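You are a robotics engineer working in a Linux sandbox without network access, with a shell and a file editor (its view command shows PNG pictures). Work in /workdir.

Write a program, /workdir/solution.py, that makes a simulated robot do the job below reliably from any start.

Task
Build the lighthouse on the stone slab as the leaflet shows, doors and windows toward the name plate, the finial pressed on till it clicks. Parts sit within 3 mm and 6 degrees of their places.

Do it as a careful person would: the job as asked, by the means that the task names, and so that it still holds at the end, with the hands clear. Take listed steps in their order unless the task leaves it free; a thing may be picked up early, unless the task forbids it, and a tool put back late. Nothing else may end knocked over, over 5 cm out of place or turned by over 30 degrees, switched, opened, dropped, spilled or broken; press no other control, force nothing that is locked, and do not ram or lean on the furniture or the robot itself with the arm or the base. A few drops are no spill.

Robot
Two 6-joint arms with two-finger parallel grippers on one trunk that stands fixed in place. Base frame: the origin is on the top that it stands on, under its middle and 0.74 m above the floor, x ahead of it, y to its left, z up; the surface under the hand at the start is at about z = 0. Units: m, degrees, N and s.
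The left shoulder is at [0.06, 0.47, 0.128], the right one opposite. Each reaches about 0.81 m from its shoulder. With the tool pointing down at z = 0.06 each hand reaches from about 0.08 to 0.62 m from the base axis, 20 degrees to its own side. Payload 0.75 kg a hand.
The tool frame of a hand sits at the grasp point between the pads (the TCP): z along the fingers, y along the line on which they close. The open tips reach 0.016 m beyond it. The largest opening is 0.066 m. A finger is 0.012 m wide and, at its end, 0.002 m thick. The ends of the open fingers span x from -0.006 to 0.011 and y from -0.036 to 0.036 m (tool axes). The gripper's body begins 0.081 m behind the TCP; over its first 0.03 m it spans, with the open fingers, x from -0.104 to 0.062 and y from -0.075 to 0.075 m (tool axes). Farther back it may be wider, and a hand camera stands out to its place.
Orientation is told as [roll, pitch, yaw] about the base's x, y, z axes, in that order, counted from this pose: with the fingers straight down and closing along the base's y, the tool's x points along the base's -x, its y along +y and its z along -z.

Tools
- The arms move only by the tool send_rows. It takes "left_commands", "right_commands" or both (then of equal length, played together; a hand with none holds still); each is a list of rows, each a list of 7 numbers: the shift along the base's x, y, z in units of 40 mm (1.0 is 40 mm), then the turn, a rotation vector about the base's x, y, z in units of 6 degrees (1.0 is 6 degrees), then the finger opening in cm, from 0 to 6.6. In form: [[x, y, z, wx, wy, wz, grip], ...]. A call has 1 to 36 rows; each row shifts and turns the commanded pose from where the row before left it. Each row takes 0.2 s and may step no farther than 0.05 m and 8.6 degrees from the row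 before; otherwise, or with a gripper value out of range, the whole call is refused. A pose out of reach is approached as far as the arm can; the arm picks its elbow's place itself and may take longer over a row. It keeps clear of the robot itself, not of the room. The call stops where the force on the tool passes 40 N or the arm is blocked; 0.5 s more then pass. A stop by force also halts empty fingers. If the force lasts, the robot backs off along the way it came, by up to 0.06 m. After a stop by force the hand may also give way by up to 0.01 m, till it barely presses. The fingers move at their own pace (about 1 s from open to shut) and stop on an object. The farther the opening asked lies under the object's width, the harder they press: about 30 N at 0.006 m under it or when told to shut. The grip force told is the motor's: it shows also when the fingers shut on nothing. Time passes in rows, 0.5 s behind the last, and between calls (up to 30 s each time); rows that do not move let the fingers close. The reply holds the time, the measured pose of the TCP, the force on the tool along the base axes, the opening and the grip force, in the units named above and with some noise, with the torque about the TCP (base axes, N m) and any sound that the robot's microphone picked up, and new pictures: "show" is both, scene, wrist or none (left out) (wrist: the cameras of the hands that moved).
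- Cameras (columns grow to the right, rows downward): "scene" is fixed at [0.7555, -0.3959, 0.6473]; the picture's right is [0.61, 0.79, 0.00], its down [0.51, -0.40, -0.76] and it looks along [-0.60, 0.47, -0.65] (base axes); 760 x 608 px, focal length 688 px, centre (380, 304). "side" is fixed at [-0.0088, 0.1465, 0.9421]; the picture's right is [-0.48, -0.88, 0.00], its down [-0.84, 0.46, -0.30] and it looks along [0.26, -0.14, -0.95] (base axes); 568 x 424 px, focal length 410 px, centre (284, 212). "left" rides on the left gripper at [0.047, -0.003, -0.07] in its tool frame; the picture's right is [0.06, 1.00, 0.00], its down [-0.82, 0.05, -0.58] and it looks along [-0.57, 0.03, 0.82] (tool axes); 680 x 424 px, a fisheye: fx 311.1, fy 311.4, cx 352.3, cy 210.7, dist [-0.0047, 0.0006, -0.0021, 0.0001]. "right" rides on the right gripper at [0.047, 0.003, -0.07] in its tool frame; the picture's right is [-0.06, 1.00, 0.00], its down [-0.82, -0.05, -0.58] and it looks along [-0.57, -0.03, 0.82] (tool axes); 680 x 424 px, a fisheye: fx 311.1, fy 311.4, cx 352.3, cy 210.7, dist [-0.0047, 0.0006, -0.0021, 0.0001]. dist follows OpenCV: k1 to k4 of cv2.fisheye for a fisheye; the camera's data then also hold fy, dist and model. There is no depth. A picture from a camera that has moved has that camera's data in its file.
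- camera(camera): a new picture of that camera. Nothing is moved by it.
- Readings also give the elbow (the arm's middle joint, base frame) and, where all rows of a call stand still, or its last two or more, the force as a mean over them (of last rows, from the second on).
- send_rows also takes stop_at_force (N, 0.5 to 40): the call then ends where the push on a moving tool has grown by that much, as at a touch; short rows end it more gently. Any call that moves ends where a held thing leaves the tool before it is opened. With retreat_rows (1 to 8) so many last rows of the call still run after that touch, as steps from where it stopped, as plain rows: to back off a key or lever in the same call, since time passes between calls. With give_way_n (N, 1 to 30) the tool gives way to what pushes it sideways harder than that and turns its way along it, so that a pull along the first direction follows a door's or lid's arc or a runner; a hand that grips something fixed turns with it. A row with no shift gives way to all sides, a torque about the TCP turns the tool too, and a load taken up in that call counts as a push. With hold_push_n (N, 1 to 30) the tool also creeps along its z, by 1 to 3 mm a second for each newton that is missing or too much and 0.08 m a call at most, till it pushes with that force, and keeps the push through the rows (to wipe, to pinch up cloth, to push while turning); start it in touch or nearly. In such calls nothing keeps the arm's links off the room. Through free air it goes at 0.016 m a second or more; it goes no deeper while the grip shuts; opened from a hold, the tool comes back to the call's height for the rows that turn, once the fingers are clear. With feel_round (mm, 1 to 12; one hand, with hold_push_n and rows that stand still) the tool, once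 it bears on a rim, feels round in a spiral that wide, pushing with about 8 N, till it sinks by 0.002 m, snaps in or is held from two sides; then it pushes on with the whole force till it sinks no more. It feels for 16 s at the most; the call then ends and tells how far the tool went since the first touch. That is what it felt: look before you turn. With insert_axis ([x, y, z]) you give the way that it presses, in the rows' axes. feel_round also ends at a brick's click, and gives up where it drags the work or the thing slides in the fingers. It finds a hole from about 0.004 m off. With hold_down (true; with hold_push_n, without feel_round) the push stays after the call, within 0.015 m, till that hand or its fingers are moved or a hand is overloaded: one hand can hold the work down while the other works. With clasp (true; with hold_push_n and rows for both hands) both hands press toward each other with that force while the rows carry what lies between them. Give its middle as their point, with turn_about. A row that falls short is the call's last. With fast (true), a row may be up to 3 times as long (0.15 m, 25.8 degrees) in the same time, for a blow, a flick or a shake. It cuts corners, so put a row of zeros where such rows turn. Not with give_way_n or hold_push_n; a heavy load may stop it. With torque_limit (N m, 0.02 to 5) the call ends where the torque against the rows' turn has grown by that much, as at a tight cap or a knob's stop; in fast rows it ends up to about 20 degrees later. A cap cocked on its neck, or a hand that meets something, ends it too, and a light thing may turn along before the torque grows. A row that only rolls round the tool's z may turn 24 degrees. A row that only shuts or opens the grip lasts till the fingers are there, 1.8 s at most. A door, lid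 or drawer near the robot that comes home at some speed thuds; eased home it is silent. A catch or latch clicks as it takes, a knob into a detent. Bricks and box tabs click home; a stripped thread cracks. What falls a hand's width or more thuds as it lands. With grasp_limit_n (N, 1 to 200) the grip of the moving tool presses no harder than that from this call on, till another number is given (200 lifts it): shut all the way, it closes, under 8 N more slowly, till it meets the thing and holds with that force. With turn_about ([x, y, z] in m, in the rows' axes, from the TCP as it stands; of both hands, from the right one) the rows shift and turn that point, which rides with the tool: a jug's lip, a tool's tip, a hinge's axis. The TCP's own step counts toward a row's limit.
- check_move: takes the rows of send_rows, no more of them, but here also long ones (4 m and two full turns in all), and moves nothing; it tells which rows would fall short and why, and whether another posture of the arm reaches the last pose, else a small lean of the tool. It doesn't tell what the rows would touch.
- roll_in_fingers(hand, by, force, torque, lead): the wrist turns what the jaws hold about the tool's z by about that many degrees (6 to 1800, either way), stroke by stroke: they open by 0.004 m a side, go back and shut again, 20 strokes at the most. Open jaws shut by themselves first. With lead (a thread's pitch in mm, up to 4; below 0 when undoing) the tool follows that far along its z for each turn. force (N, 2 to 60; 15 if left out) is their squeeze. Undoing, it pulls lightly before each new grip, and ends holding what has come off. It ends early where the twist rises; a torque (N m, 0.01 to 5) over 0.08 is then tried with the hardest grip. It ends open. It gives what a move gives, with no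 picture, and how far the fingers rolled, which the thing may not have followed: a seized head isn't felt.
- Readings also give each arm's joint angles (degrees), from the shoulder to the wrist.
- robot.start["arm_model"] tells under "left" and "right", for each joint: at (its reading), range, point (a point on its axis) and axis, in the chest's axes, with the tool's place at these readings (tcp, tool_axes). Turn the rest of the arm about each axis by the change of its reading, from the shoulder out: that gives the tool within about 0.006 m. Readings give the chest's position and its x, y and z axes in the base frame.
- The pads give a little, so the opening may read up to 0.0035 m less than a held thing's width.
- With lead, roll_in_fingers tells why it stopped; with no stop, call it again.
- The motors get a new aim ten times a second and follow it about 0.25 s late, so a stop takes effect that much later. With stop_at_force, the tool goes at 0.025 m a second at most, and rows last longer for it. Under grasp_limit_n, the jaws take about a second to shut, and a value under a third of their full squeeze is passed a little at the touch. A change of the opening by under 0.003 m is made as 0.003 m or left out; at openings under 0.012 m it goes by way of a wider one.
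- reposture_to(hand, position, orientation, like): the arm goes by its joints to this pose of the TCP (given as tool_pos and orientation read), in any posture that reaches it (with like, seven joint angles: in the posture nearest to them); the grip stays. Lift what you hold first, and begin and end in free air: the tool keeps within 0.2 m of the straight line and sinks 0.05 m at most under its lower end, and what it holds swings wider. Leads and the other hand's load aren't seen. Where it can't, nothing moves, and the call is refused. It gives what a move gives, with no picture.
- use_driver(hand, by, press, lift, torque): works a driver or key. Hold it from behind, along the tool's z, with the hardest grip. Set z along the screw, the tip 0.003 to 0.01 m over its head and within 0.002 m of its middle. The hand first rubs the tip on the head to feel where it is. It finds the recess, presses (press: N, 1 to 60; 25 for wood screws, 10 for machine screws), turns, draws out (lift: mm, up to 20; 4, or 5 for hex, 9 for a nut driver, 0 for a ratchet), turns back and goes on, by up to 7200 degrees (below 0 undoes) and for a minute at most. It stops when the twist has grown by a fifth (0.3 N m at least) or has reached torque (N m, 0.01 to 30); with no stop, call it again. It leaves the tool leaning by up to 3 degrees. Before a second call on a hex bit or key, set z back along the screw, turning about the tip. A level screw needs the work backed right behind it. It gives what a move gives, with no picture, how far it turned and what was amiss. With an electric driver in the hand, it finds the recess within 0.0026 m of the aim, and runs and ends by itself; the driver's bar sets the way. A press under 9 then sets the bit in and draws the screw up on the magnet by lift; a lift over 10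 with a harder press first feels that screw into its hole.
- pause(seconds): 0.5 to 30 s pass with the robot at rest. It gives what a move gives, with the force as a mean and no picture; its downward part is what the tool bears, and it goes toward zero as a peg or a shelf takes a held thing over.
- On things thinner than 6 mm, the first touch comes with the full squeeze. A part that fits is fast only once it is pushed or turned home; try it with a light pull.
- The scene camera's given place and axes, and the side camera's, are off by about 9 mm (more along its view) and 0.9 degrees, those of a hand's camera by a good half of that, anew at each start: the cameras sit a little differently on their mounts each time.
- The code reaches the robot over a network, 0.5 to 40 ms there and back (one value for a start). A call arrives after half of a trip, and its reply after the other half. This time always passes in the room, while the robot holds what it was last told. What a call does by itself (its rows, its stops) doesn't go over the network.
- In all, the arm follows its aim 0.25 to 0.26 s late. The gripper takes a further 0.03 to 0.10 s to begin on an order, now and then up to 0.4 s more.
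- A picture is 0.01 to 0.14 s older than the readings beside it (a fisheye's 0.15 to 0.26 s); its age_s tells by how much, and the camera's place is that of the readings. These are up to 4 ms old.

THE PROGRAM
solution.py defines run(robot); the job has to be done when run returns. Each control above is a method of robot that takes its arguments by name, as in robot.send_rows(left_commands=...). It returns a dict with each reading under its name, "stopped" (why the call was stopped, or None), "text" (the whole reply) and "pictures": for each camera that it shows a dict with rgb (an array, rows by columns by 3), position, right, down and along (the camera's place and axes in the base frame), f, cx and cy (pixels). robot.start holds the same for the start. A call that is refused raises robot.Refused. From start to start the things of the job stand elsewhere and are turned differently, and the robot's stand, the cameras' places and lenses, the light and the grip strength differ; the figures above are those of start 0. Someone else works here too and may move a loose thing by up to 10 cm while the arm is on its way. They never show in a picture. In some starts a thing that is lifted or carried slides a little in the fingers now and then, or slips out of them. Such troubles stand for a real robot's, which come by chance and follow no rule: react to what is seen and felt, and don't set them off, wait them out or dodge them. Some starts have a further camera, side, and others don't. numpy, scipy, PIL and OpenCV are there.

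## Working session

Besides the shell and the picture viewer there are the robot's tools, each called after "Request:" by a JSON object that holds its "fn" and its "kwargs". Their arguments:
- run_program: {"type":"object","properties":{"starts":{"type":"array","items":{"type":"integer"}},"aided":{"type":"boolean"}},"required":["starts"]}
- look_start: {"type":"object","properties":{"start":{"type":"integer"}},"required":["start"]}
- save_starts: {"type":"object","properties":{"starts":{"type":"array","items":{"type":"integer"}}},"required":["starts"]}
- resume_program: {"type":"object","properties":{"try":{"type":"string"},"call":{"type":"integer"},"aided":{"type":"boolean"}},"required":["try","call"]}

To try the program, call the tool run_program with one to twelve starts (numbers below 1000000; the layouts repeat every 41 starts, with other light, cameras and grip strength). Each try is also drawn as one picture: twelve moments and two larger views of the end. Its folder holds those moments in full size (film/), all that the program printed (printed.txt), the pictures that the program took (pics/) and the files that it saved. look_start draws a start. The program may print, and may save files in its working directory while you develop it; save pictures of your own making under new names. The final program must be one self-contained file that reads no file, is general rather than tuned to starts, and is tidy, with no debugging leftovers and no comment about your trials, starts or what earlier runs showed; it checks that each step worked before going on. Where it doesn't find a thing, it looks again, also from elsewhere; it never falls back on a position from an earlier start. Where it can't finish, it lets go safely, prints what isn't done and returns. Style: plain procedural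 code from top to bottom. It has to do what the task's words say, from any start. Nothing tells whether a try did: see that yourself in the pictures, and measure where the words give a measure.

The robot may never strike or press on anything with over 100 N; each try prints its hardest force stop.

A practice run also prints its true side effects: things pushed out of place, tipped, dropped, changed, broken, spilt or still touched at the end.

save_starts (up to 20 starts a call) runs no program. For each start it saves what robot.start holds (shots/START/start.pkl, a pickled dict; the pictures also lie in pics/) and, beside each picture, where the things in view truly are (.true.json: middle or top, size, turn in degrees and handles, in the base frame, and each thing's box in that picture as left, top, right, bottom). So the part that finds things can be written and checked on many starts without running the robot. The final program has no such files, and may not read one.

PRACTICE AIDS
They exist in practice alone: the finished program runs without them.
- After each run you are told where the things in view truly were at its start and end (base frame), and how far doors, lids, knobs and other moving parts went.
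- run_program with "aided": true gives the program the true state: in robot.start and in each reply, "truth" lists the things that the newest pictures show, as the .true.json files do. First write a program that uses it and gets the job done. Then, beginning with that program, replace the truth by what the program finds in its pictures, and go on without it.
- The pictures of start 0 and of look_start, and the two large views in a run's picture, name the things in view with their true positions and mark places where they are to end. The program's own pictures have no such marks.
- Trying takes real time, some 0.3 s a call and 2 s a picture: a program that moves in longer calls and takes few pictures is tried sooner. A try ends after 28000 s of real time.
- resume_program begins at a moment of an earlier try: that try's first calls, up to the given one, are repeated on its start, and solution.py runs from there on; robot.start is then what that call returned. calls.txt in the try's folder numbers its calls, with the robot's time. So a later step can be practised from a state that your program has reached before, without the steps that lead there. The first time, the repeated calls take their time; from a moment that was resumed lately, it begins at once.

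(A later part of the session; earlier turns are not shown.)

```bash
cd /workdir && cat dev/p8*.py
```

```text
# ---------------------------------------------------------------- finding things

def tones(rgb):
    """Brightness and two measures of hue, on a log scale."""
    logs = np.log(np.asarray(rgb, np.float32) + 10)
    return logs.mean(-1), logs[..., 0] - logs[..., 1], logs[..., 2] - logs[..., 1]


def paint_map(view, paint):
    """For each pixel, how well it passes for this paint in light or shade."""
    if paint not in view:
        (light, red, blue), (full, red0, blue0) = tones(cv2.GaussianBlur(view["rgb"], (0, 0), 0.7)), tones(PALETTE[paint])
        low, high = BRIGHTNESS.get(paint, (-0.7, 0.3))
        hue = np.hypot(red - red0, blue - blue0) / (0.05 + 0.22 * np.hypot(red0, blue0))
        view[paint] = np.exp(-0.5 * hue ** 2 - 0.5 * ((light - full - (light - full).clip(low, high)) / 0.08) ** 2).astype(np.float32)
    return view[paint]


def balance_colours(arm, views):
    """Set the camera's gains so that the smooth grey table in the last of its pictures comes out as in the palette."""
    view = views[-1]
    light, red, blue = tones(cv2.GaussianBlur(view["rgb"], (0, 0), 1))
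    texture = cv2.blur(np.abs(light - cv2.GaussianBlur(light, (0, 0), 3)), (21, 21))
    grey = (view["free"] > 0) & (rays_of(view, pixel_grid(view))[..., 2] < -0.75) & (np.hypot(red, blue) < 0.25)
    arm["gain"] = PALETTE["table"] / np.median(view["rgb"][grey & (texture < np.quantile(texture[grey], 0.6))], axis=0)
    for view in views:
        view["rgb"] = np.float32(view["rgb"] * arm["gain"])


def find_leaflet(world, views):
    """Place the leaflet's stand where it covers the most paper, and the least table, in these arms' pictures, and then
    fit its outline to the last two."""
    leaflet, samples = world["things"]["leaflet"], []
    for _, view in views:
        papery = np.tanh(8 * (paint_map(view, "paper") - paint_map(view, "table"))) - paint_map(view, "tray")
        pixels = pixel_grid(view, 10)
        pixels = pixels[in_sight(view, pixels)]
        papery = cv2.morphologyEx(cv2.blur(papery, (5, 5)), cv2.MORPH_CLOSE, np.ones((25, 25))) - 0.3
        samples.append((view["T"][:3, 3], rays_of(view, pixels), sample(papery, pixels)))

    def uncovered(place):
        back, stand = inverse(upright(*place[:2], 0, place[2])), leaflet["shape"]["solids"][0]
        return -sum(papery[hit_block(stand, apply(back, eye), rays @ back[:3, :3].T)[0] < 9].sum() for eye, rays, papery in samples)

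    best = min((differential_evolution(uncovered, [(0, 0.8), (-0.6, 0.6), (yaw - 1, yaw + 1)], popsize=10, seed=0, polish=False, tol=0.003)
                for yaw in np.arange(0, 360, 90) * DEG), key=lambda result: result.fun)
    if -best.fun > 100:
        rough, sigma = upright(*best.x[:2], 0, best.x[2]), [12 * MM, 12 * MM, 0.3 * MM, 0.2 * DEG, 0.2 * DEG, 3 * DEG]
        fitted = max((match_from(world, arm, view, leaflet, rough @ pose((x * MM, y * MM, 0)), sigma)
                      for arm, view in views[-2:] for x in (-12, 12) for y in (0, -10, -20, -30)),
                     key=lambda match: (match["support"] - 0.35) * match["edges"])
        believe(world, leaflet, fitted["T"] if fitted["support"] > 0.35 else rough, sigma)


def ground_under(world, xy, thing):
    """Height of the table, tray or slab that a thing would rest on at this spot."""
    for name, height in GROUNDS.items():
        base = world["things"][name]
        if base["known"] and thing["name"] in PARTS and (np.abs(apply(inverse(base["T"]), [*xy, 0])[:2]) < base["shape"]["high"][:2]).all():
            return height
    return 0.0


def others_of(world, thing):
    """The known things that don't move along with this one."""
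    return [other for other in known_things(world, [thing]) if not (other["built"] and thing["name"] == "slab")]


def blobs(world, view, thing, count):
    """Spots, not taken by other things, where a patch of the thing's colour and size stands out from the ground.
    Those far from where it was last seen rank lower."""
    cell, size, others = 3.5 * MM, thing["shape"]["high"] - thing["shape"]["low"], others_of(world, thing)
    level = min(size[2] / 2, 0.02) + 3 * MM
    points = np.stack(np.meshgrid(np.arange(0, 0.75, cell), np.arange(-0.55, 0.55, cell), [level], indexing="ij"), -1)[:, :, 0]
    pixels, eye = project(view, points), view["T"][:3, 3]
    shown, seen = in_sight(view, pixels), np.zeros(points.shape[:2], np.float32)
    index = np.full(shown.shape, -2)
    paint, met = cast(others, eye, unit(points[shown] - eye))[2:]
    index[shown] = np.where(paint == PAINTS.index("plate"), -3, met)
    grounds = [-1] + [i for i, other in enumerate(others) if other["name"] in GROUNDS and thing["name"] in PARTS]
    for ground in grounds:
        values = sum(sample(paint_map(view, paint), pixels[index == ground]) for paint in KEY_PAINTS[thing["name"]].split())
        seen[index == ground] = (values - np.median(np.r_[values, 0])) * (1 if ground >= 0 else 0.7)
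    sigma = min(size[:2]) / cell / 3
    score = cv2.GaussianBlur(seen, (0, 0), sigma) - 0.7 * cv2.GaussianBlur(seen, (0, 0), 2 * sigma)
    peaks = (score == cv2.dilate(score, np.ones((int(2 * sigma) + 3,) * 2))) & (score > 0.015) & np.isin(index, grounds + [-2])
    score = score / (1 + (np.linalg.norm((points - thing["T"][:3, 3])[..., :2], axis=-1) / 0.2) ** 2 * thing["T"][:3, 3].any())
    return list(points[peaks][np.argsort(-score[peaks])][:count, :2])


def overlaps(world, body, depth):
    """Whether a part would reach this deep into another one."""
    others = [other for other in known_things(world) if other["score"] and other["name"] not in (body["name"], *GROUNDS)]
    points = np.vstack([apply(body["T"], surface_points(body["shape"], 6 * MM)), middle(body)])
    points = np.vstack([points, (points + middle(body)) / 2])
    return body["name"] in PARTS and clearance(points[points[:, 2] > 0], np.zeros((points[:, 2] > 0).sum()), others) < -depth


def lowest(body):
    return apply(body["T"], surface_points(body["shape"], size_of(body) / 30))[:, 2].min()


def attitudes(thing, toppled, yaws):
    """Poses in which a thing, toppled by this turn, rests with its middle over the origin."""
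    body = dict(thing, T=pose(R=rot(np.radians(toppled))))
    return [upright(0, 0, 0, yaw * DEG) @ pose(-np.r_[middle(body)[:2], lowest(body)]) @ body["T"] for yaw in yaws]


def near_pose(view, body, others, radius):
    """The shift over the table, up to radius, that best puts a body's edges on those in a coarse picture, and its merit."""
    pixel = np.linalg.norm(middle(body) - view["T"][:3, 3]) / view["focal"][0]
    factor = int(np.clip(size_of(body) / pixel / 45, 1, 8))
    coarse = shrunk(view, factor)
    edges = expected_edges(coarse, [body], others, 5.0)
    if len(edges["local"]) < 8:
        return 0, body["T"]
    steps = np.arange(-radius, radius, 2.5 * factor * pixel)
    shifts = np.stack(np.meshgrid(steps - steps.mean(), steps - steps.mean(), [0]), -1).reshape(-1, 3)
    merit = edge_merit(coarse, edges, project(coarse, apply(body["T"], edges["local"]) + shifts[:, None]), 1)[1]
    merit = merit.max(-1).sum(-1) / (len(edges["local"]) + 25)
    return merit.max(), pose(shifts[merit.argmax()]) @ body["T"]


def resting(thing, T, sideways):
    """How uncertain the pose of a thing that rests on level ground is. A turn that doesn't show counts as none."""
    if abs(T[2, 2]) < 0.99:
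        return [sideways, sideways, 0.3 * MM, 3 * DEG, 3 * DEG, 15 * DEG]
    return [sideways, sideways, 0.3 * MM, 0.2 * DEG, 0.2 * DEG, 15 * DEG * (has_front(thing) or not is_round(thing))]


def share_in_sight(view, body):
    return in_sight(view, project(view, apply(body["T"], surface_points(body["shape"], size_of(body) / 5)))).mean()


def own_share(view, match, others):
    """The share of a match's found edges that neither the edges of other things nor the leaflet's print account for."""
    edges = match["matches"]
    pixels = edges["found"] + np.array([-2.5, 2.5, -14, 14])[:, None, None] * edges["normal"]
    _, facing, paint, _ = cast(others, view["T"][:3, 3], rays_of(view, pixels.reshape(-1, 2)))
    colour = shade(paint, facing).reshape(4, -1, 3)
    own = (np.linalg.norm(colour[0] - colour[1], axis=1) < 15) & (paint.reshape(4, -1) != PAINTS.index("paper")).all(0)
    return edges["merit"][own].sum() / (edges["merit"].sum() + 1e-6)


def plainness(view, body):
    """How fully and how large the picture shows a fitted body, from 0 to 1. Glass shows only from near and from the side."""
    ray = middle(body) - view["T"][:3, 3]
    pixels, slant = view["focal"][0] * size_of(body) / np.linalg.norm(ray), np.linalg.norm(np.cross(unit(ray), body["T"][:3, 2]))
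    large = min(1, pixels / 55, slant / 0.4) ** 3 if body["name"] == "lantern" else min(1, pixels / 30)
    return large * min(1, body["edges"] / 60) * min(1, share_in_sight(view, body) / 0.7)


def match_from(world, arm, view, thing, T, sigma, frame=None):
    """A body like the thing, fitted to the picture from a guess at its pose, with a score for how convincing that is."""
    body, lever = dict(thing, T=T, rest=T, sigma=sigma), adjoint(inverse(arm["T"]) @ T)
    cov = spread(T, sigma, frame) + lever @ world["cov"][arm["rows"], arm["rows"]] @ lever.T * (sigma[0] > 5 * MM and thing["name"] in GROUNDS)
    scale = view["focal"][0] / np.linalg.norm(middle(body) - view["T"][:3, 3])
    reaches = [reach for reach in (24, 16, 12, 8, 4) if reach < scale * min(size_of(body) / 8, 3 * sigma[0])]
    fit(view, [body], others_of(world, thing), [body], cov, reaches + [3, 2, 2])
    body["score"] = body["support"] * plainness(view, body)
    return body


def best_of(matches):
    return max([*matches, dict(score=0)], key=lambda match: match["score"])


def leaning_matches(world, arm, view, match):
    """Fits of a thing that may lean on something, from a fit of it on level ground."""
    for lean in np.radians([(0, 0, 0), (20, 0, 0), (-20, 0, 0), (0, 20, 0), (0, -20, 0)]):
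        T = pose(middle(match), rot(lean)) @ pose(-middle(match)) @ match["T"]
        fitted = match_from(world, arm, view, match, raised(T, lowest(match) - lowest(dict(match, T=T))), ASKEW)
        if -4 * MM < lowest(fitted) - lowest(match) < 18 * MM:
            yield dict(fitted, rest=fitted["T"], score=0.8 * fitted["score"])


def best_match(world, arm, view, thing):
    """The most convincing sight of a thing anywhere on the table in this picture."""
    others, spots, matches = others_of(world, thing), blobs(world, view, thing, 4), []
    radius = size_of(thing) * (0.45 if thing["name"] == "lantern" else 0.35 if thing["may"] == "lean" else 0.25)
    halfway = [(0, 45, 0) if is_round(thing) else (45, 0, 0)] * (thing["may"] == "lean")
    for toppled in [(0, 0, 0)] + (TOPPLED[thing["name"]] + halfway if thing["may"] != "stand" else []):
        span = 360 if sum(toppled) % 180 or thing["name"] == "slab" else 1 if is_round(thing) else 180
        guesses = [near_pose(view, dict(thing, T=pose((*spot, ground_under(world, spot, thing))) @ way), others, radius)
                   for way in attitudes(thing, toppled, range(-90, span - 90, 15)) for spot in spots]
        guesses = [T for _, T in sorted(guesses, key=lambda guess: -guess[0])[:10] if not overlaps(world, dict(thing, T=T), 5 * MM)]
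        matches += [match_from(world, arm, view, thing, T, resting(thing, T, 20 * MM)) for T in guesses[:4]]
    for match in sorted(matches, key=lambda match: -match["score"])[:3 * (thing["may"] == "lean")]:
        matches += leaning_matches(world, arm, view, match)
    return best_of(match for match in matches if own_share(view, match, others) > 0.5 and not overlaps(world, match, 1.7 * MM))


def adopt(world, arm, view, thing, match):
    """Take a match as the thing's new place. The slab takes along what is built on it."""
    riders = [(part, inverse(thing["T"]) @ part["T"]) for part in known_things(world) if part["built"] and thing["name"] == "slab"]
    turn = about("z", yaw_of(match["T"] @ inverse(match["rest"])))
    believe(world, thing, pose((*match["T"][:2, 3], match["rest"][2, 3]), turn @ match["rest"][:3, :3]), [0.1, 0.1, *match["sigma"][2:]])
    thing.update(score=match["score"], faced=False)
    update(world, arm, view, [thing], (100, 3, 2), match["matches"])
    for part, T in riders:
        attach(world, part, thing, T, NUDGE / 2)


def blur_of(world, arm, view, thing):
    """By how many pixels a thing may lie off its expected place in the picture."""
    link = np.zeros((6, len(world["cov"])))
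    link[:, thing["rows"]], link[:, arm["rows"]] = np.eye(6), -adjoint(inverse(arm["T"]) @ thing["T"])
    ray = (middle(thing) - view["T"][:3, 3]) @ thing["T"][:3, :3]
    across = np.cross(unit(ray), link[:3].T).T
    return np.sqrt(np.trace(across @ world["cov"] @ across.T)) / np.linalg.norm(ray) * view["focal"][0]


def track(world, arm, view, but=()):
    """Fit all known things that the picture shows. One that should be in plain sight but isn't there loses its score."""
    for thing in world["things"].values():
        thing.update(edges=0, support=0)
    chosen = [thing for thing in known_things(world, but) if thing["name"] != "leaflet" and share_in_sight(view, thing) > 0.15]
    saved = [mover["T"] for mover in world["movers"]], [each["offsets"] for each in world["arms"].values()], world["cov"]
    while chosen:
        reach = 4 + 3 * max(blur_of(world, arm, view, thing) for thing in chosen)
        update(world, arm, view, chosen, [r for r in (48, 32, 20, 12, 7) if r < 1.4 * reach] + [4, 2])
        failed = [thing for thing in chosen if thing["support"] < ENOUGH and thing["edges"]]
        if not failed:
            break
        for thing in failed:
            thing["score"] *= plainness(view, thing) < 0.7
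        chosen = [thing for thing in chosen if thing["support"] >= ENOUGH]
        for mover, T in zip(world["movers"], saved[0]):
            mover["T"] = T
        for each, offsets in zip(world["arms"].values(), saved[1]):
            each["offsets"] = offsets
        world["cov"], view["T"] = saved[2], arm["T"] @ arm["mount"]
    for thing in chosen:
        if plainness(view, thing) > 0.7:
            thing["score"] = max(thing["score"], thing["support"] * plainness(view, thing))


def search(world, arm, view, names, wanted=None):
    """Look in a picture for those of these things that aren't surely found, and for a better fit of the wanted one."""
    for thing in map(world["things"].get, names):
        if not thing["built"] and not is_held(world, thing) and (thing["score"] < SURE or thing is wanted):
            match = best_match(world, arm, view, thing)
            rival = thing["support"] * plainness(view, thing) if thing is wanted else thing["score"]
            if match["score"] > max(FOUND.get(thing["name"], 0.35), 1.15 * rival):
                adopt(world, arm, view, thing, match)


def find_pane(world, arm, view, part):
    """If the picture shows a part's door or windows, or the cottage's bare back, turn its believed pose to agree.
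    Only they tell whether a cottage that has toppled is upside down. A drum's turn is sure once seen from the front."""
    panes = [solid["edges"].reshape(-1, 3) for solid in part["shape"]["solids"] if "edges" in solid and PAINTS[solid["paint"]] == "blue"]
    local = np.array([(x, pane[:, 1].min() + MM, z) for pane in panes for x in np.linspace(pane[:, 0].min(), pane[:, 0].max(), 8)[1:-1]
                      for z in np.linspace(pane[:, 2].min(), pane[:, 2].max(), 6)[1:-1]])
    flips = [np.eye(4)] + [pose(part["shape"]["high"] * UP, about("y", np.pi))] * (part["may"] != "stand" and not is_round(part))
    poses = np.array([part["T"] @ flip @ upright(0, 0, 0, yaw * DEG) for flip in flips for yaw in range(0, 360, 3 if is_round(part) else 180)])
    points, eye = np.array([apply(T, local) for T in poses]), view["T"][:3, 3]
    pixels, rays = project(view, points), unit(points - eye)
    depth = cast(known_things(world), eye, rays.reshape(-1, 3))[0].reshape(points.shape[:2])
    along, into = np.moveaxis(rays @ poses[:, :3, :2], -1, 0)
    shown = in_sight(view, pixels) & (depth > np.linalg.norm(points - eye, axis=-1) - 8 * MM) & (into > 0.25)
    _, red, blue = tones(sample(view["rgb"], pixels))
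    evidence = (shown * ((blue - red).clip(0, 0.4) - 0.06)).mean(1)
    best = evidence.argmax()
    if evidence[best] > (0.11 if is_round(part) else np.sort(evidence)[-2] + 0.035):
        attach(world, part, part, inverse(part["T"]) @ poses[best], np.zeros(6))
        doubt(world, part, [0, 0, 0, 0, 0, 4 * DEG], part["T"])
        update(world, arm, view, [part], (4, 3, 2))
        part["faced"] = not is_round(part) or (shown[best].mean() > 0.8 and abs(along[best].mean()) < 1.1 * into[best].mean())


def check_load(world, arm, view):
    """Refit what the hand holds from several guesses, in case it has slid or swung in the fingers."""
    part, pads = arm["holds"], arm["T"] @ pose(PAD)
    kept = match_from(world, arm, view, part, part["T"], [0.7 * MM] * 3 + [DEG] * 3)
    guesses = [raised(pads @ pose(R=about("y", swing * DEG)) @ inverse(pads) @ part["T"], -drop * MM)
               for drop, swing in SLIDES[:4 if kept["support"] > 2 * ENOUGH else None]]
    slid = max((match_from(world, arm, view, part, T, SLIP, pads) for T in guesses), key=lambda match: match["support"])
    if slid["support"] > max(1.25 * kept["support"], 1.4 * ENOUGH):
        attach(world, part, arm, inverse(arm["T"]) @ slid["T"], np.zeros(6))
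        doubt_grip(world, arm, 0.7)


def study(world, arm, view, wanted=None):
    """Learn all that a picture tells about the hand and the things."""
    if arm["holds"] is not None:
        check_load(world, arm, view)
    track(world, arm, view)
    search(world, arm, view, [*GROUNDS, *SEARCH_ORDER], wanted)
    for part in known_things(world):
        if has_front(part) and part["score"] and not part["faced"]:
            find_pane(world, arm, view, part)


def look(world, arm, wanted=None):
    study(world, arm, take_view(world, arm), wanted)


def look_at(world, point, azimuth, distance, slant):
    """Have whichever hand can do it most easily look at a point, in about this direction."""
    (points, room), obstacles, options = hand_points(WIDEST), known_things(world), []
    for arm in world["arms"].values():
        for turn in (0, -20, 20, -40, 40):
            for lean in (0, -15, 15):
                T = camera_pose(arm, point, distance, azimuth + turn * DEG, slant + lean * DEG)
                merit = ease(arm, [T], (points, room + 15 * MM), obstacles) - (abs(turn) + abs(lean)) / 70 - 0.4 * arm["parked"]
                options.append((merit, arm, T))
    merit, arm, T = max(options, key=lambda option: option[0])
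    if merit > -5:
        take_turn(world, arm)
        travel(world, arm, T)
        open_wide(world, arm)
        look(world, arm)


def find(world, thing, everywhere=True):
    """Look for a thing where it was and where the others are, from three sides. If that fails, distrust all that is believed
    of the loose parts and look all over the table, for the thing in any attitude. Tells whether it was found."""
    near = [each["T"][:3, 3] * [1, 1, 0] for each in (thing, *map(world["things"].get, list(GROUNDS)[::-1])) if each["T"][:3, 3].any()]
    far = [np.array([x, y, 0]) for y in (-0.1, 0.1, -0.35, 0.35) for x in (0.2, 0.5)]
    for spots, azimuths in ((near, (0, -120, 120)), (near + far, (60, -60, 180)))[:1 + everywhere]:
        if spots is not near and not thing["score"] and thing["name"] in PARTS:
            thing["may"] = "lean"
            for part in map(world["things"].get, PARTS):
                if not part["built"]:
                    part.update(known=False, score=0)
        for azimuth in azimuths:
            for spot in spots:
                if not thing["score"]:
                    look_at(world, spot, azimuth * DEG, 0.28 if thing["name"] in PARTS else 0.36, 35 * DEG)
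    return thing["score"] > 0


def find_front(world, part):
    """Look round a standing part till its door or window has been seen."""
    for turn in (90, -90, 0, 180):
        if has_front(part) and part["score"] and stands(part) and not part["faced"]:
            look_at(world, middle(part), yaw_of(part["T"]) + turn * DEG, 0.2, 50 * DEG)


def survey(world):
    """Get to know the hands' errors and the table, first from high above and then tray by tray."""
    arms, things = list(world["arms"].values()), world["things"]
    for arm in arms:
        calibrate_camera(arm, world["robot"].start["pictures"][arm["side"]])
        send(world, arm, [raised(arm["command"], HIGH - arm["T"][2, 3])])
    views = [(arm, take_view(world, arm)) for arm in arms]
    for arm in arms:
        side = np.sign(arm["shoulder"][1])
        travel(world, arm, camera_pose(arm, np.array([0.34, 0.17 * side, 0]), 0.4, 90 * DEG * side, 0))
    for arm, first in views[:2]:
        view = take_view(world, arm)
        views.append((arm, view))
        balance_colours(arm, [first, view])
        if things["slab"]["known"] and (match := best_match(world, arm, view, things["slab"]))["score"] > 0.3:
            update(world, arm, view, [things["slab"]], (100, 3, 2), match["matches"])
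        track(world, arm, view)
        search(world, arm, view, GROUNDS)
    for arm, view in views:
        view["T"] = true_tool(arm, view["q"]) @ arm["mount"]
    find_leaflet(world, views)
    for arm, view in views[2:]:
        view["T"] = arm["T"] @ arm["mount"]
        study(world, arm, view)
    for tray in (things["tray"], things["other tray"]):
        if tray["known"]:
            look_at(world, tray["T"][:3, 3], 0, 0.28, 35 * DEG)
```

```bash
cd /workdir && cat dev/p1*.py dev/p9*.py
```

```text
from functools import lru_cache

import cv2
import numpy as np
from scipy.ndimage import gaussian_filter1d
from scipy.optimize import differential_evolution
from scipy.spatial import ConvexHull
from scipy.spatial.transform import Rotation

MM, DEG = 0.001, np.pi / 180
UP = np.array([0.0, 0.0, 1.0])
FISHEYE_RIM = 1.07

PALETTE = dict(table=(140, 140, 140), tray=(152, 120, 83), stone=(88, 88, 91), wood=(175, 130, 91), plate=(195, 158, 68),
               black=(44, 42, 42), finger=(34, 33, 32), white=(192, 184, 174), red=(148, 55, 50), blue=(52, 68, 105),
               green=(60, 104, 86), orange=(185, 95, 52), yellow=(172, 124, 30), bulb=(196, 180, 130),
               brass=(138, 100, 36), mirror=(118, 77, 20), shadow=(60, 35, 12), paper=(222, 212, 208),
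               glass=(147, 130, 110), haze=(163, 167, 145), smoke=(118, 112, 95), rim=(125, 77, 25), glint=(134, 109, 74))
PAINTS, COLOURS = list(PALETTE), np.array(list(PALETTE.values()), float)
OPPONENT = np.array([[0.25, 0.8, 0.4], [0.3, -0.8, 0.4], [0.15, 0.0, -0.8]])
TAPER = np.array([0.35, 0.65, 0.9, 1.0, 0.9, 0.65, 0.35])[:, None]
SHARP_STEP, SHADOW_STEP = np.array([0.002, 0.057, 0.416, 0.804, 0.416, 0.057, 0.002]), 0.48
WIDEST = 0.066
PAD, TIP = np.array([(2.5, 0, 8), (2.9, 0, 15.8)]) * MM
JOINT_ERROR = np.array([1.5, 1.5, 1.5, 3.0, 2.0, 3.0]) * DEG
DRIFT = (1.0 * MM, 0.25 * DEG)
NUDGE = np.array([1.2 * MM, 1.2 * MM, 0.1 * MM, 0, 0, 0.5 * DEG])
SLIP = np.array([3 * MM, 0.8 * MM, 3 * MM, 3 * DEG, 7 * DEG, 3 * DEG])
ASKEW = [6 * MM] * 3 + [12 * DEG] * 3
SLIDES = ((0, 0), (6, 0), (2, 14), (2, -14), (12, 0), (-5, 0), (7, 14), (7, -14), (3, 30), (3, -30))
ENOUGH, SURE = 0.16, 0.45
HIGH, LEAN, SQUEEZE = 0.31, 32 * DEG, 15


# ---------------------------------------------------------------- planning a part's way

def step_of(base, spot, level, depth, grip, turns=0, clear=None):
    return dict(base=base, seat=pose(np.array([*spot, level]) * MM), depth=depth * MM, grip=grip * MM, turns=turns,
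                clear=(clear or depth) * MM)


# What each part stands on, where and how high, how deep it fits, how high it is gripped, and in how many turns it looks right.
STEPS = {
    "cottage": step_of("slab", SQUARE_PAD, 24, 7.4, 21, turns=1),
    "roof": step_of("cottage", (0, 0), 24.2, 7.8, 18, turns=2),
    "life ring": step_of("slab", BOLLARD, 24, 22, 12),
    "door drum": step_of("slab", ROUND_PAD, 24, 7.4, 25, turns=1),
    "wide red drum": step_of("door drum", (0, 0), 36.2, 7.8, 25),
    "window drum": step_of("wide red drum", (0, 0), 36.2, 7.8, 25, turns=1),
    "narrow red drum": step_of("window drum", (0, 0), 36.2, 7.8, 25),
    "gallery": step_of("narrow red drum", (0, 0), 36.2, 7.8, 13),
    "lamp": step_of("gallery", (0, 0), 12.7, 8.1, 20),
    "lantern": step_of("gallery", (0, 0), 12.7, 8.1, 25, clear=27),
    "dome": step_of("lantern", (0, 0), 28.4, 7.1, 14),
    "finial": step_of("dome", (0, 0), 26.6, 6.5, 12),
}
# Manners of taking a part, for ever tighter spots: how much wider than it the fingers open, how far they may graze what is beside
# it, the pads' shifts (mm) along their width and back from it, and whether they may meet it askew.
MANNERS = (dict(play=10 * MM, graze=0, shifts=[(0, 0)], rough=False),
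           dict(play=5 * MM, graze=2 * MM, shifts=[(-3, 0), (0, 0), (3, 0)], rough=False),
           dict(play=4 * MM, graze=3 * MM, shifts=[(-4, 2), (4, 2), (0, 7)], rough=True))


def base_of(world, part):
    return world["things"][STEPS[part["name"]]["base"]]


def seat_of(world, part, yaw):
    """The pose that a part is to have, turned as near to this yaw as it may be."""
    step, base = STEPS[part["name"]], base_of(world, part)
    if step["turns"]:
        front = yaw_of((base if step["turns"] == 2 else world["things"]["slab"])["T"])
        yaw = yaw + wrap(front - yaw, 2 * np.pi / step["turns"])
    return upright(*apply(base["T"], step["seat"][:3, 3]), yaw)


def misfit(world, part):
    """The step that would take a part to its seat."""
    return difference(seat_of(world, part, yaw_of(part["T"])), part["T"])


def plumb_place(world, thing):
    """Where a thing would be if it and all beneath it sat in the middle of their seats' play."""
    return thing["T"] if thing["name"] == "slab" else plumb_place(world, base_of(world, thing)) @ STEPS[thing["name"]]["seat"]


def is_seated(world, part):
    error = misfit(world, part)
    return np.hypot(*error[:2]) < 2.5 * MM and abs(error[2]) < 2.5 * MM and np.hypot(*error[3:5]) < 4 * DEG and abs(error[5]) < 4 * DEG


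def seats_for(world, part):
    return [seat_of(world, part, yaw) for yaw in np.linspace(0, 2 * np.pi, STEPS[part["name"]]["turns"] or 24, endpoint=False)]


def rests_for(world, part, toppled=(0, 0, 0)):
    """For a few free spots on the trays, on the slab and round it, wide and near ones first, the poses in which a part
    may rest there."""
    cell, spots = 4 * MM, []
    grid = np.stack(np.meshgrid(*[np.arange(-40, 41) * cell] * 2, [0]), -1).reshape(-1, 3)
    things = known_things(world, [part] * is_held(world, part))
    grounds = [(thing, GROUNDS[thing["name"]]) for thing in things if thing["name"] in GROUNDS]
    for ground, level in grounds + [(world["things"]["slab"], 0)]:
        points, eye = apply(ground["T"], grid) * [1, 1, 0] + level * UP, ground["T"][:3, 3] + 5 * UP
        bare = np.abs(cast(things + [TRUNK], eye, unit(points - eye))[0] - np.linalg.norm(points - eye, axis=1)) < 2.5 * MM
        room = cv2.distanceTransform(np.pad(np.uint8(bare).reshape(81, 81), 1), cv2.DIST_L2, 5)[1:-1, 1:-1].ravel() * cell
        for _ in range(3):
            spots += [(room.max(), points[room.argmax()])] * bool(room.max() > 0.4 * size_of(part) + cell)
            room = room * (np.linalg.norm(points - points[room.argmax()], axis=1) > 60 * MM)
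    spots.sort(key=lambda spot: 0.1 * np.linalg.norm(spot[1] - middle(part)) - min(spot[0], 45 * MM))
    return [[pose(spot) @ way for way in attitudes(part, toppled, range(0, 360, 15 if any(toppled) else 30))] for _, spot in spots]


def backed_off(T):
    return raised(T @ pose(-30 * MM * UP), 20 * MM)


def closing_lines(part, rough):
    """The directions over the table in which the fingers can shut on a part as it rests: squarely, or else roughly."""
    x, y, z = part["T"][:3, :3].T
    if is_round(part) and abs(z[2]) > 0.99:
        return np.arctan2(x[1], x[0]) + np.arange(0, 360, 15) * DEG
    lines = [np.cross(UP, z)] + [z] * (part["name"] in ("lamp", "finial")) if is_round(part) else [x, y]
    steepest = min(abs(line[2]) for line in lines) + 0.15
    square = [np.arctan2(line[1], line[0]) + turn for line in lines for turn in (0, np.pi) if abs(line[2]) < steepest]
    return square[0] + np.arange(0, 360, 15) * DEG if rough else square


def grips_for(part, manner):
    """Ways to take a part as it rests, with the fingertips off the ground: the tool's pose and the width between the pads."""
    points, tips = apply(part["T"], surface_points(part["shape"], 3 * MM)), surface_points(jaws(0), 2 * MM)
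    centre = middle(part) if manner["rough"] else apply(part["T"], STEPS[part["name"]]["grip"] * UP)
    for tilt in range(-30, 46, 15) if manner["rough"] else range(0, 51, 10) if stands(part) else range(-45, 51, 5):
        for line in closing_lines(part, manner["rough"]):
            axes = tool_axes(line + 90 * DEG, tilt * DEG)
            across = (points - centre) @ axes[:, 1]
            for aside, back in manner["shifts"] if np.ptp(across) < WIDEST - 4 * MM else ():
                T = pose(centre + axes @ ([aside * MM, (across.max() + across.min()) / 2, -back * MM] - PAD), axes)
                yield raised(T, max(0, points[:, 2].min() + 2 * MM - apply(T, tips)[:, 2].min())), np.ptp(across)


def comfort(arm, T, height, hand, obstacles, lean, weight):
    """How well the hand gets down to a pose from this height and away again; it is best with the fingers at this lean."""
    if abs(tilt_of(T)) > 70 * DEG:
        return -9
    return ease(arm, [T, raised(T, 8 * MM), raised(T, height), backed_off(T)], hand, obstacles) + 1 - weight * abs(tilt_of(T) - lean)


def best_goal(arm, part, grip, goals, hand, obstacles, tried):
    """The best of these poses to bring a part to with this grip, and its merit. tried keeps what has been worked out."""
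    options = [(-9, None)]
    for goal in goals:
        T = goal @ grip
        key = goal[:3, 3].round(3).tobytes(), np.round(12 * T[:3, :3]).astype(int).tobytes()
        if key not in tried:
            tried[key] = comfort(arm, T, STEPS[part["name"]]["clear"] + 15 * MM, hand, obstacles, LEAN, 0.7)
        options.append((tried[key] - 0.02 * abs(yaw_of(goal @ inverse(part["T"]))), goal))
    return max(options, key=lambda option: option[0])


def picks_for(world, part, manner):
    """The hands and grips that can take a part in this manner, best first; those like one that has failed rank lower."""
    obstacles, picks = known_things(world, [part]), []
    for T, width in grips_for(part, manner):
        opening = min(WIDEST, round(width + manner["play"], 3))
        points, room = hand_points(opening)
        hand = points, room - manner["graze"]
        trust = 0.8 ** sum(np.linalg.norm(difference(T, missed) * np.repeat([20, 1], 3)) < 0.5 for missed in part["missed"])
        trust *= 1 - 0.9 * width / size_of(part) * manner["rough"]
        picks += [dict(merit=trust * comfort(arm, T, 22 * MM, hand, obstacles, LEAN, 0.35 * (not manner["graze"])), arm=arm, hand=hand,
                       grip=inverse(part["T"]) @ T, width=width, opening=opening) for arm in world["arms"].values()]
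    return sorted((pick for pick in picks if pick["merit"] > 0), key=lambda pick: -pick["merit"])


def plan_for(world, part, picks, goals):
    """The best of these picks, with the best of these poses to bring the part to as its goal. None if there is no way."""
    obstacles, best = known_things(world, [part]), dict(merit=0)
    tried, blocked = {side: {} for side in world["arms"]}, dict.fromkeys(world["arms"], 0)
    for pick in picks:
        arm, grip = pick["arm"], pick["grip"]
        if pick["merit"] < best["merit"] - 3:
            break
        place, goal = best_goal(arm, part, grip, goals, pick["hand"], obstacles, tried[arm["side"]])
        if place > 0 and pick["merit"] + place > best["merit"] and blocked[arm["side"]] < 6:
            if route(arm, raised(part["T"] @ grip, 30 * MM), raised(goal @ grip, 30 * MM), pick["hand"], obstacles)[0] > 3 * MM:
                blocked[arm["side"]] += 1
            else:
                best = dict(pick, merit=pick["merit"] + place, goal=goal)
    return best if best["merit"] else None


def plan_to_seat(world, part, picks):
    """The best plan to seat a part, among the picks that let the hand's camera look down on the seat."""
    return plan_for(world, part, [pick for pick in picks if tilt_of(pick["grip"]) < 61 * DEG], seats_for(world, part))


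def next_move(world, part):
    """A plan to bring a part to its seat or else to where a hand can take it on; one that is upside down is laid on its side
    first. None if no hand can take it."""
    sides = [turn for turn in TOPPLED[part["name"]] if sum(turn) < 100 and not stands(part)]
    detours = []
    for manner in MANNERS:
        picks = picks_for(world, part, manner)
        if not manner["rough"] and (plan := plan_to_seat(world, part, picks)):
            return dict(plan, direct=True)
        for goals in (goals for turn in [(0, 0, 0)] + sides for goals in rests_for(world, part, turn) if picks):
            if plan := plan_for(world, part, picks, goals):
                there = dict(part, T=plan["goal"])
                detours.append(dict(plan, direct=False))
                if plan_to_seat(world, there, picks_for(world, there, MANNERS[0])):
                    return detours[-1]
        if detours and manner["graze"]:
            return max(detours, key=lambda plan: plan["merit"] + plan["goal"][2, 2])


# ---------------------------------------------------------------- taking and placing

def withdraw(world, arm):
    """Open the fingers and draw them back from what they were round."""
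    arm["holds"] = None
    set_fingers(world, arm, max(arm["opening"], arm["width"] + 10 * MM))
    away = difference(backed_off(arm["T"]), arm["T"])
    lift(world, arm, away[2] - 8 * MM, away[:2])
    open_wide(world, arm)


def close_on(world, part, plan):
    """Bring the fingers round a part, looking twice on the way, and shut them. Tells whether they hold it."""
    arm, grip, planned = plan["arm"], plan["grip"], part["T"]
    take_turn(world, arm)
    if ease(arm, [backed_off(planned @ grip)], hand_points(arm["width"]), known_things(world)) < 0:
        set_fingers(world, arm, plan["opening"])
    arrived = travel(world, arm, backed_off(planned @ grip))
    look(world, arm, part)
    moved = difference(part["T"], planned)
    part["missed"] += [planned @ grip] * (not arrived)
    if not arrived or not part["score"] or np.linalg.norm(moved[:3]) > 15 * MM or np.linalg.norm(moved[3:]) > 12 * DEG:
        return False
    set_fingers(world, arm, plan["opening"])
    sink(world, arm, arm, raised(part["T"] @ grip, 22 * MM), 2 * MM, 4 * MM)
    look(world, arm)
    if part["score"] and sink(world, arm, arm, part["T"] @ grip, 0.8 * MM, 1 * MM):
        set_fingers(world, arm, 0, grasp_limit_n=SQUEEZE)
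        if (plan["width"] - 6.5 * MM if plan["direct"] else 0.55 * plan["width"]) < arm["width"] < plan["width"] + 3 * MM:
            held, centre = inverse(arm["T"]) @ part["T"], STEPS[part["name"]]["grip"] * UP
            held[1, 3] += (apply(inverse(grip), centre) - apply(held, centre))[1]
            attach(world, part, arm, held, [1 * MM] * 3 + [2 * DEG] * 2 + [DEG])
            arm.update(holds=part, held_width=arm["width"])
            return True
        arm["opening"] = plan["opening"]
    part.update(missed=part["missed"] + [planned @ grip], may="lean")
    withdraw(world, arm)
    doubt(world, part, resting(part, part["T"], 4 * MM))
    look(world, arm, part)
    return False


def seat_in_view(world, part):
    """Whether the last picture showed the slab and what is built on it as believed, with the part's seat under the part."""
    work = [thing for thing in known_things(world) if thing["built"] or thing["name"] == "slab"]
    return (sum((thing["support"] - ENOUGH) * thing["edges"] for thing in work) > 0 and part["score"] and base_of(world, part)["score"]
            and np.linalg.norm(misfit(world, part)[:2]) < 20 * MM)


def fit_in(world, arm, part, yaw):
    """Carry the held part over its seat and let it down onto it, using the seat's play to keep the stack plumb.
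    If it lands on the rim, try a little to the sides."""
    step = STEPS[part["name"]]
    if not travel(world, arm, raised(seat_of(world, part, yaw), step["clear"] + 22 * MM) @ inverse(part["T"]) @ arm["T"]):
        return False
    for attempt, aside in enumerate(np.array([(0, 0, 0), (0, 0, 0), (1, 0, 0), (-1, 0, 0), (0, 1, 0), (0, -1, 0)]) * 0.9 * MM):
        doubt_grip(world, arm, 0.4)
        look(world, arm)
        heights = [step["clear"] + 3 * MM] * (step["clear"] > step["depth"] and not attempt) + [step["depth"] + 7 * MM]
        for height in heights:
            if arm["holds"] is None or not seat_in_view(world, part):
                return False
            sink(world, arm, part, raised(seat_of(world, part, yaw_of(part["T"])), height), 0.8 * MM, 2 * MM)
        doubt_grip(world, arm, 0.12)
        look(world, arm)
        if arm["holds"] is None:
            return False
        error = misfit(world, part)
        if np.hypot(*error[:2]) < 3 * MM and -error[2] > step["depth"] + MM and np.linalg.norm(error[3:]) < 3.5 * DEG:
            goal = pose(about("z", np.arctan2(-arm["T"][0, 1], arm["T"][1, 1])) @ aside) @ seat_of(world, part, yaw_of(part["T"]))
            drift = (plumb_place(world, part) - goal)[:2, 3]
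            lower(world, arm, part, goal, step["depth"], drift / max(1.6, np.hypot(*drift) / MM) * (attempt == 0))
            doubt_grip(world, arm, 0.4)
            loosen(world)
            look(world, arm)
            if -misfit(world, part)[2] < step["depth"] - 3.5 * MM:
                return True
        lift(world, arm, 14 * MM)
    return False


def see_on_seat(world, arm, part):
    """Look whether a part that the hand has left is on its seat, askew over it, or gone."""
    view, left_at = take_view(world, arm), part["T"]
    track(world, arm, view, [part])
    seat = seat_of(world, part, yaw_of(left_at))
    seat = upright(*seat[:3, 3], yaw_of(left_at))
    seated = match_from(world, arm, view, part, seat, [0.7 * MM] * 2 + [0.5 * MM] + [0.5 * DEG] * 2 + [2 * DEG])
    free = best_of(match_from(world, arm, view, part, T, [2 * MM] * 3 + [4 * DEG] * 2 + [2 * DEG]) for T in (raised(seat, 4 * MM), left_at))
    if seated["score"] > max(0.72 * free["score"], ENOUGH):
        base = base_of(world, part)
        T = upright(*(seated["T"][:2, 3] + seat[:2, 3]) / 2, seat[2, 3], yaw_of(seated["T"]))
        attach(world, part, base, inverse(base["T"]) @ T, [0.5 * MM] * 2 + [0.2 * MM] + [0.1 * DEG] * 2 + [2 * DEG])
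        part.update(score=1, faced=False)
    elif free["score"] > 1.5 * ENOUGH:
        believe(world, part, free["T"], [3 * MM] * 3 + [5 * DEG] * 3)
        part.update(score=1)
    else:
        part.update(known=False, score=0, may="lean")
    study(world, arm, view)


def set_down(world, arm, part, goal):
    """Put the held part down on level ground and see where it has come to rest."""
    for height in (45 * MM, 35 * MM):
        if travel(world, arm, raised(goal, height) @ inverse(part["T"]) @ arm["T"]):
            break
    look(world, arm)
    if arm["holds"] is not None:
        sink(world, arm, part, raised(goal, 5 * MM), 3 * MM, 2 * MM)
        lower(world, arm, part, goal, 4 * MM)
        believe(world, part, goal, resting(part, goal, 4 * MM))
    withdraw(world, arm)
    look(world, arm, part)


def carry(world, part):
    """One go at bringing a part to its seat. Where no hand can do that, or it doesn't go in, the part is put down for
    the next go. One that no hand can take is looked for anew."""
    plan = next_move(world, part)
    if plan is None:
        part.update(known=False, score=0)
        return
    arm, origin = plan["arm"], part["T"]
    if close_on(world, part, plan):
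        lift(world, arm, 30 * MM)
        look(world, arm)
        if plan["direct"] and arm["holds"] is not None and fit_in(world, arm, part, yaw_of(plan["goal"])):
            withdraw(world, arm)
            see_on_seat(world, arm, part)
        elif arm["holds"] is not None:
            rests = sum(rests_for(world, part), [origin] * bool(origin[2, 3] < 0.035))
            merit, rest = best_goal(arm, part, inverse(part["T"]) @ arm["T"], rests, hand_points(arm["width"]), known_things(world, [part]), {})
            set_down(world, arm, part, plan["goal"] if not plan["direct"] else rest if merit > 0 else origin)
        else:
            lift(world, arm, 30 * MM)
            open_wide(world, arm)
            see_on_seat(world, arm, part)


def has_clicked(world):
    """Whether a push fit was last heard snapping in rather than popping out."""
    return world["heard"].rfind("snap") > world["heard"].rfind("pop")


def tips_on(part, axes):
    """The hand's pose, with these axes, that has the fingertips on top of a standing part. Leaning ones bear with their
    lower corners, since their ends would slide off."""
    bearing = TIP + [4.5 * MM * min(1, tilt_of(axes) / (30 * DEG)), 0, 0]
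    return pose(apply(part["T"], part["shape"]["high"] * UP) - axes @ bearing, axes)


def press_home(world, part):
    """Set the nearly shut fingertips on the seated finial and push it straight down till it clicks. The command leads the
    hand by what the joints give under that push, and comes back the same way."""
    hand, obstacles = hand_points(WIDEST), known_things(world, [part])
    ways = [tool_axes(azimuth * DEG, tilt * DEG) for azimuth in range(0, 360, 15) for tilt in range(0, 40, 5)]
    merit, arm, axes = max(((comfort(arm, tips_on(part, axes), 22 * MM, hand, obstacles, 0, 2), arm, axes)
                            for arm in world["arms"].values() for axes in ways), key=lambda option: option[0])
    if merit < 0:
        return
    take_turn(world, arm)
    arrived = travel(world, arm, raised(tips_on(part, axes), 30 * MM))
    look(world, arm)
    if not arrived or not part["score"] or np.linalg.norm(difference(tips_on(part, axes), arm["T"])[:2]) > 20 * MM:
        return
    sink(world, arm, arm, raised(tips_on(part, axes), 11 * MM), 1.5 * MM, 2 * MM)
    look(world, arm)
    set_fingers(world, arm, 5 * MM)
    if part["score"] and sink(world, arm, arm, raised(tips_on(part, axes), 2.5 * MM), 0.8 * MM, 1.5 * MM):
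        J, goal, way = jacobian(arm, arm["q"]), tips_on(part, axes), [arm["command"]]
        give = J @ J[2] / (J[2] @ J[2])
        while 0 < len(way) < 42 and arm["force"][2] < 35 and arm["T"][2, 3] > goal[2, 3] - 5 * MM and not has_clicked(world):
            step = difference(goal, arm["T"]) * [0.25, 0.25, 0, 0.3, 0.3, 0.3] - 2.5 * MM * give
            way = way + [arm["command"]] if send(world, arm, [nudged(arm["command"], step)]) else []
        send(world, arm, way[::-3] + (way[:1] or [arm["command"]]))
    lift(world, arm, 30 * MM)
    open_wide(world, arm)
    see_on_seat(world, arm, part)


# ---------------------------------------------------------------- the job

def recheck(world, parts):
    """Look from a few sides at built parts that were last missed in their places. Those that still aren't seen count as
    not built, unless they bear one that is."""
    for part in parts[::-1]:
        for turn in (60, 150, -60):
            if part["built"] and not part["score"]:
                look_at(world, middle(part), yaw_of(world["things"]["slab"]["T"]) + turn * DEG, 0.22, 55 * DEG)
        if part["built"] and not part["score"]:
            part["score"] = max((other["score"] for other in parts if other["built"] and base_of(world, other) is part), default=0)
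            part["built"] = part["known"] = bool(part["score"])


def work_on(world, part):
    """Take the next step toward a part that has been found being seen to sit right."""
    find_front(world, part)
    if not part["score"]:
        return
    if not is_seated(world, part):
        carry(world, part)
    elif part["name"] == "finial" and not has_clicked(world):
        press_home(world, part)
    else:
        part["built"] = True


def build(world, parts):
    """Work on the first part that isn't built, till all are, or one can't be found or has had too many goes.
    Tells whether all are built."""
    goes = dict.fromkeys(PARTS, 0)
    while part := next((part for part in parts if not part["built"]), None):
        goes[part["name"]] += 1
        if goes[part["name"]] > 14 or not find(world, world["things"]["slab"]) or not find(world, part):
            return False
        work_on(world, part)
        recheck(world, parts)
    return True


def inspect(world, parts):
    """Look at the finished work from two sides. A part that isn't seen on its seat counts as not built.
    Tells whether all are built."""
    slab = world["things"]["slab"]
    for part in parts:
        part["score"] = 1
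    for turn in (50, 130):
        look_at(world, slab["T"][:3, 3] + 0.1 * UP, yaw_of(slab["T"]) + turn * DEG, 0.3, 55 * DEG)
    recheck(world, parts)
    for part in parts:
        part["built"] = part["built"] and is_seated(world, part)
    return all(part["built"] for part in parts)


def run(robot):
    world = make_world(robot)
    parts = [world["things"][name] for name in PARTS]
    try:
        survey(world)
        for name in SEARCH_ORDER:
            find(world, world["things"][name], everywhere=False)
        for _ in range(2):
            if not build(world, parts) or inspect(world, parts):
                break
    except robot.Refused as refusal:
        print("The robot refused a move:", refusal)
    for arm in world["arms"].values():
        park(world, arm)
    undone = [part["name"] for part in parts if not part["built"]]
    print("Not done: " + ", ".join(undone) if undone else "The lighthouse is built and the finial has clicked.")
```

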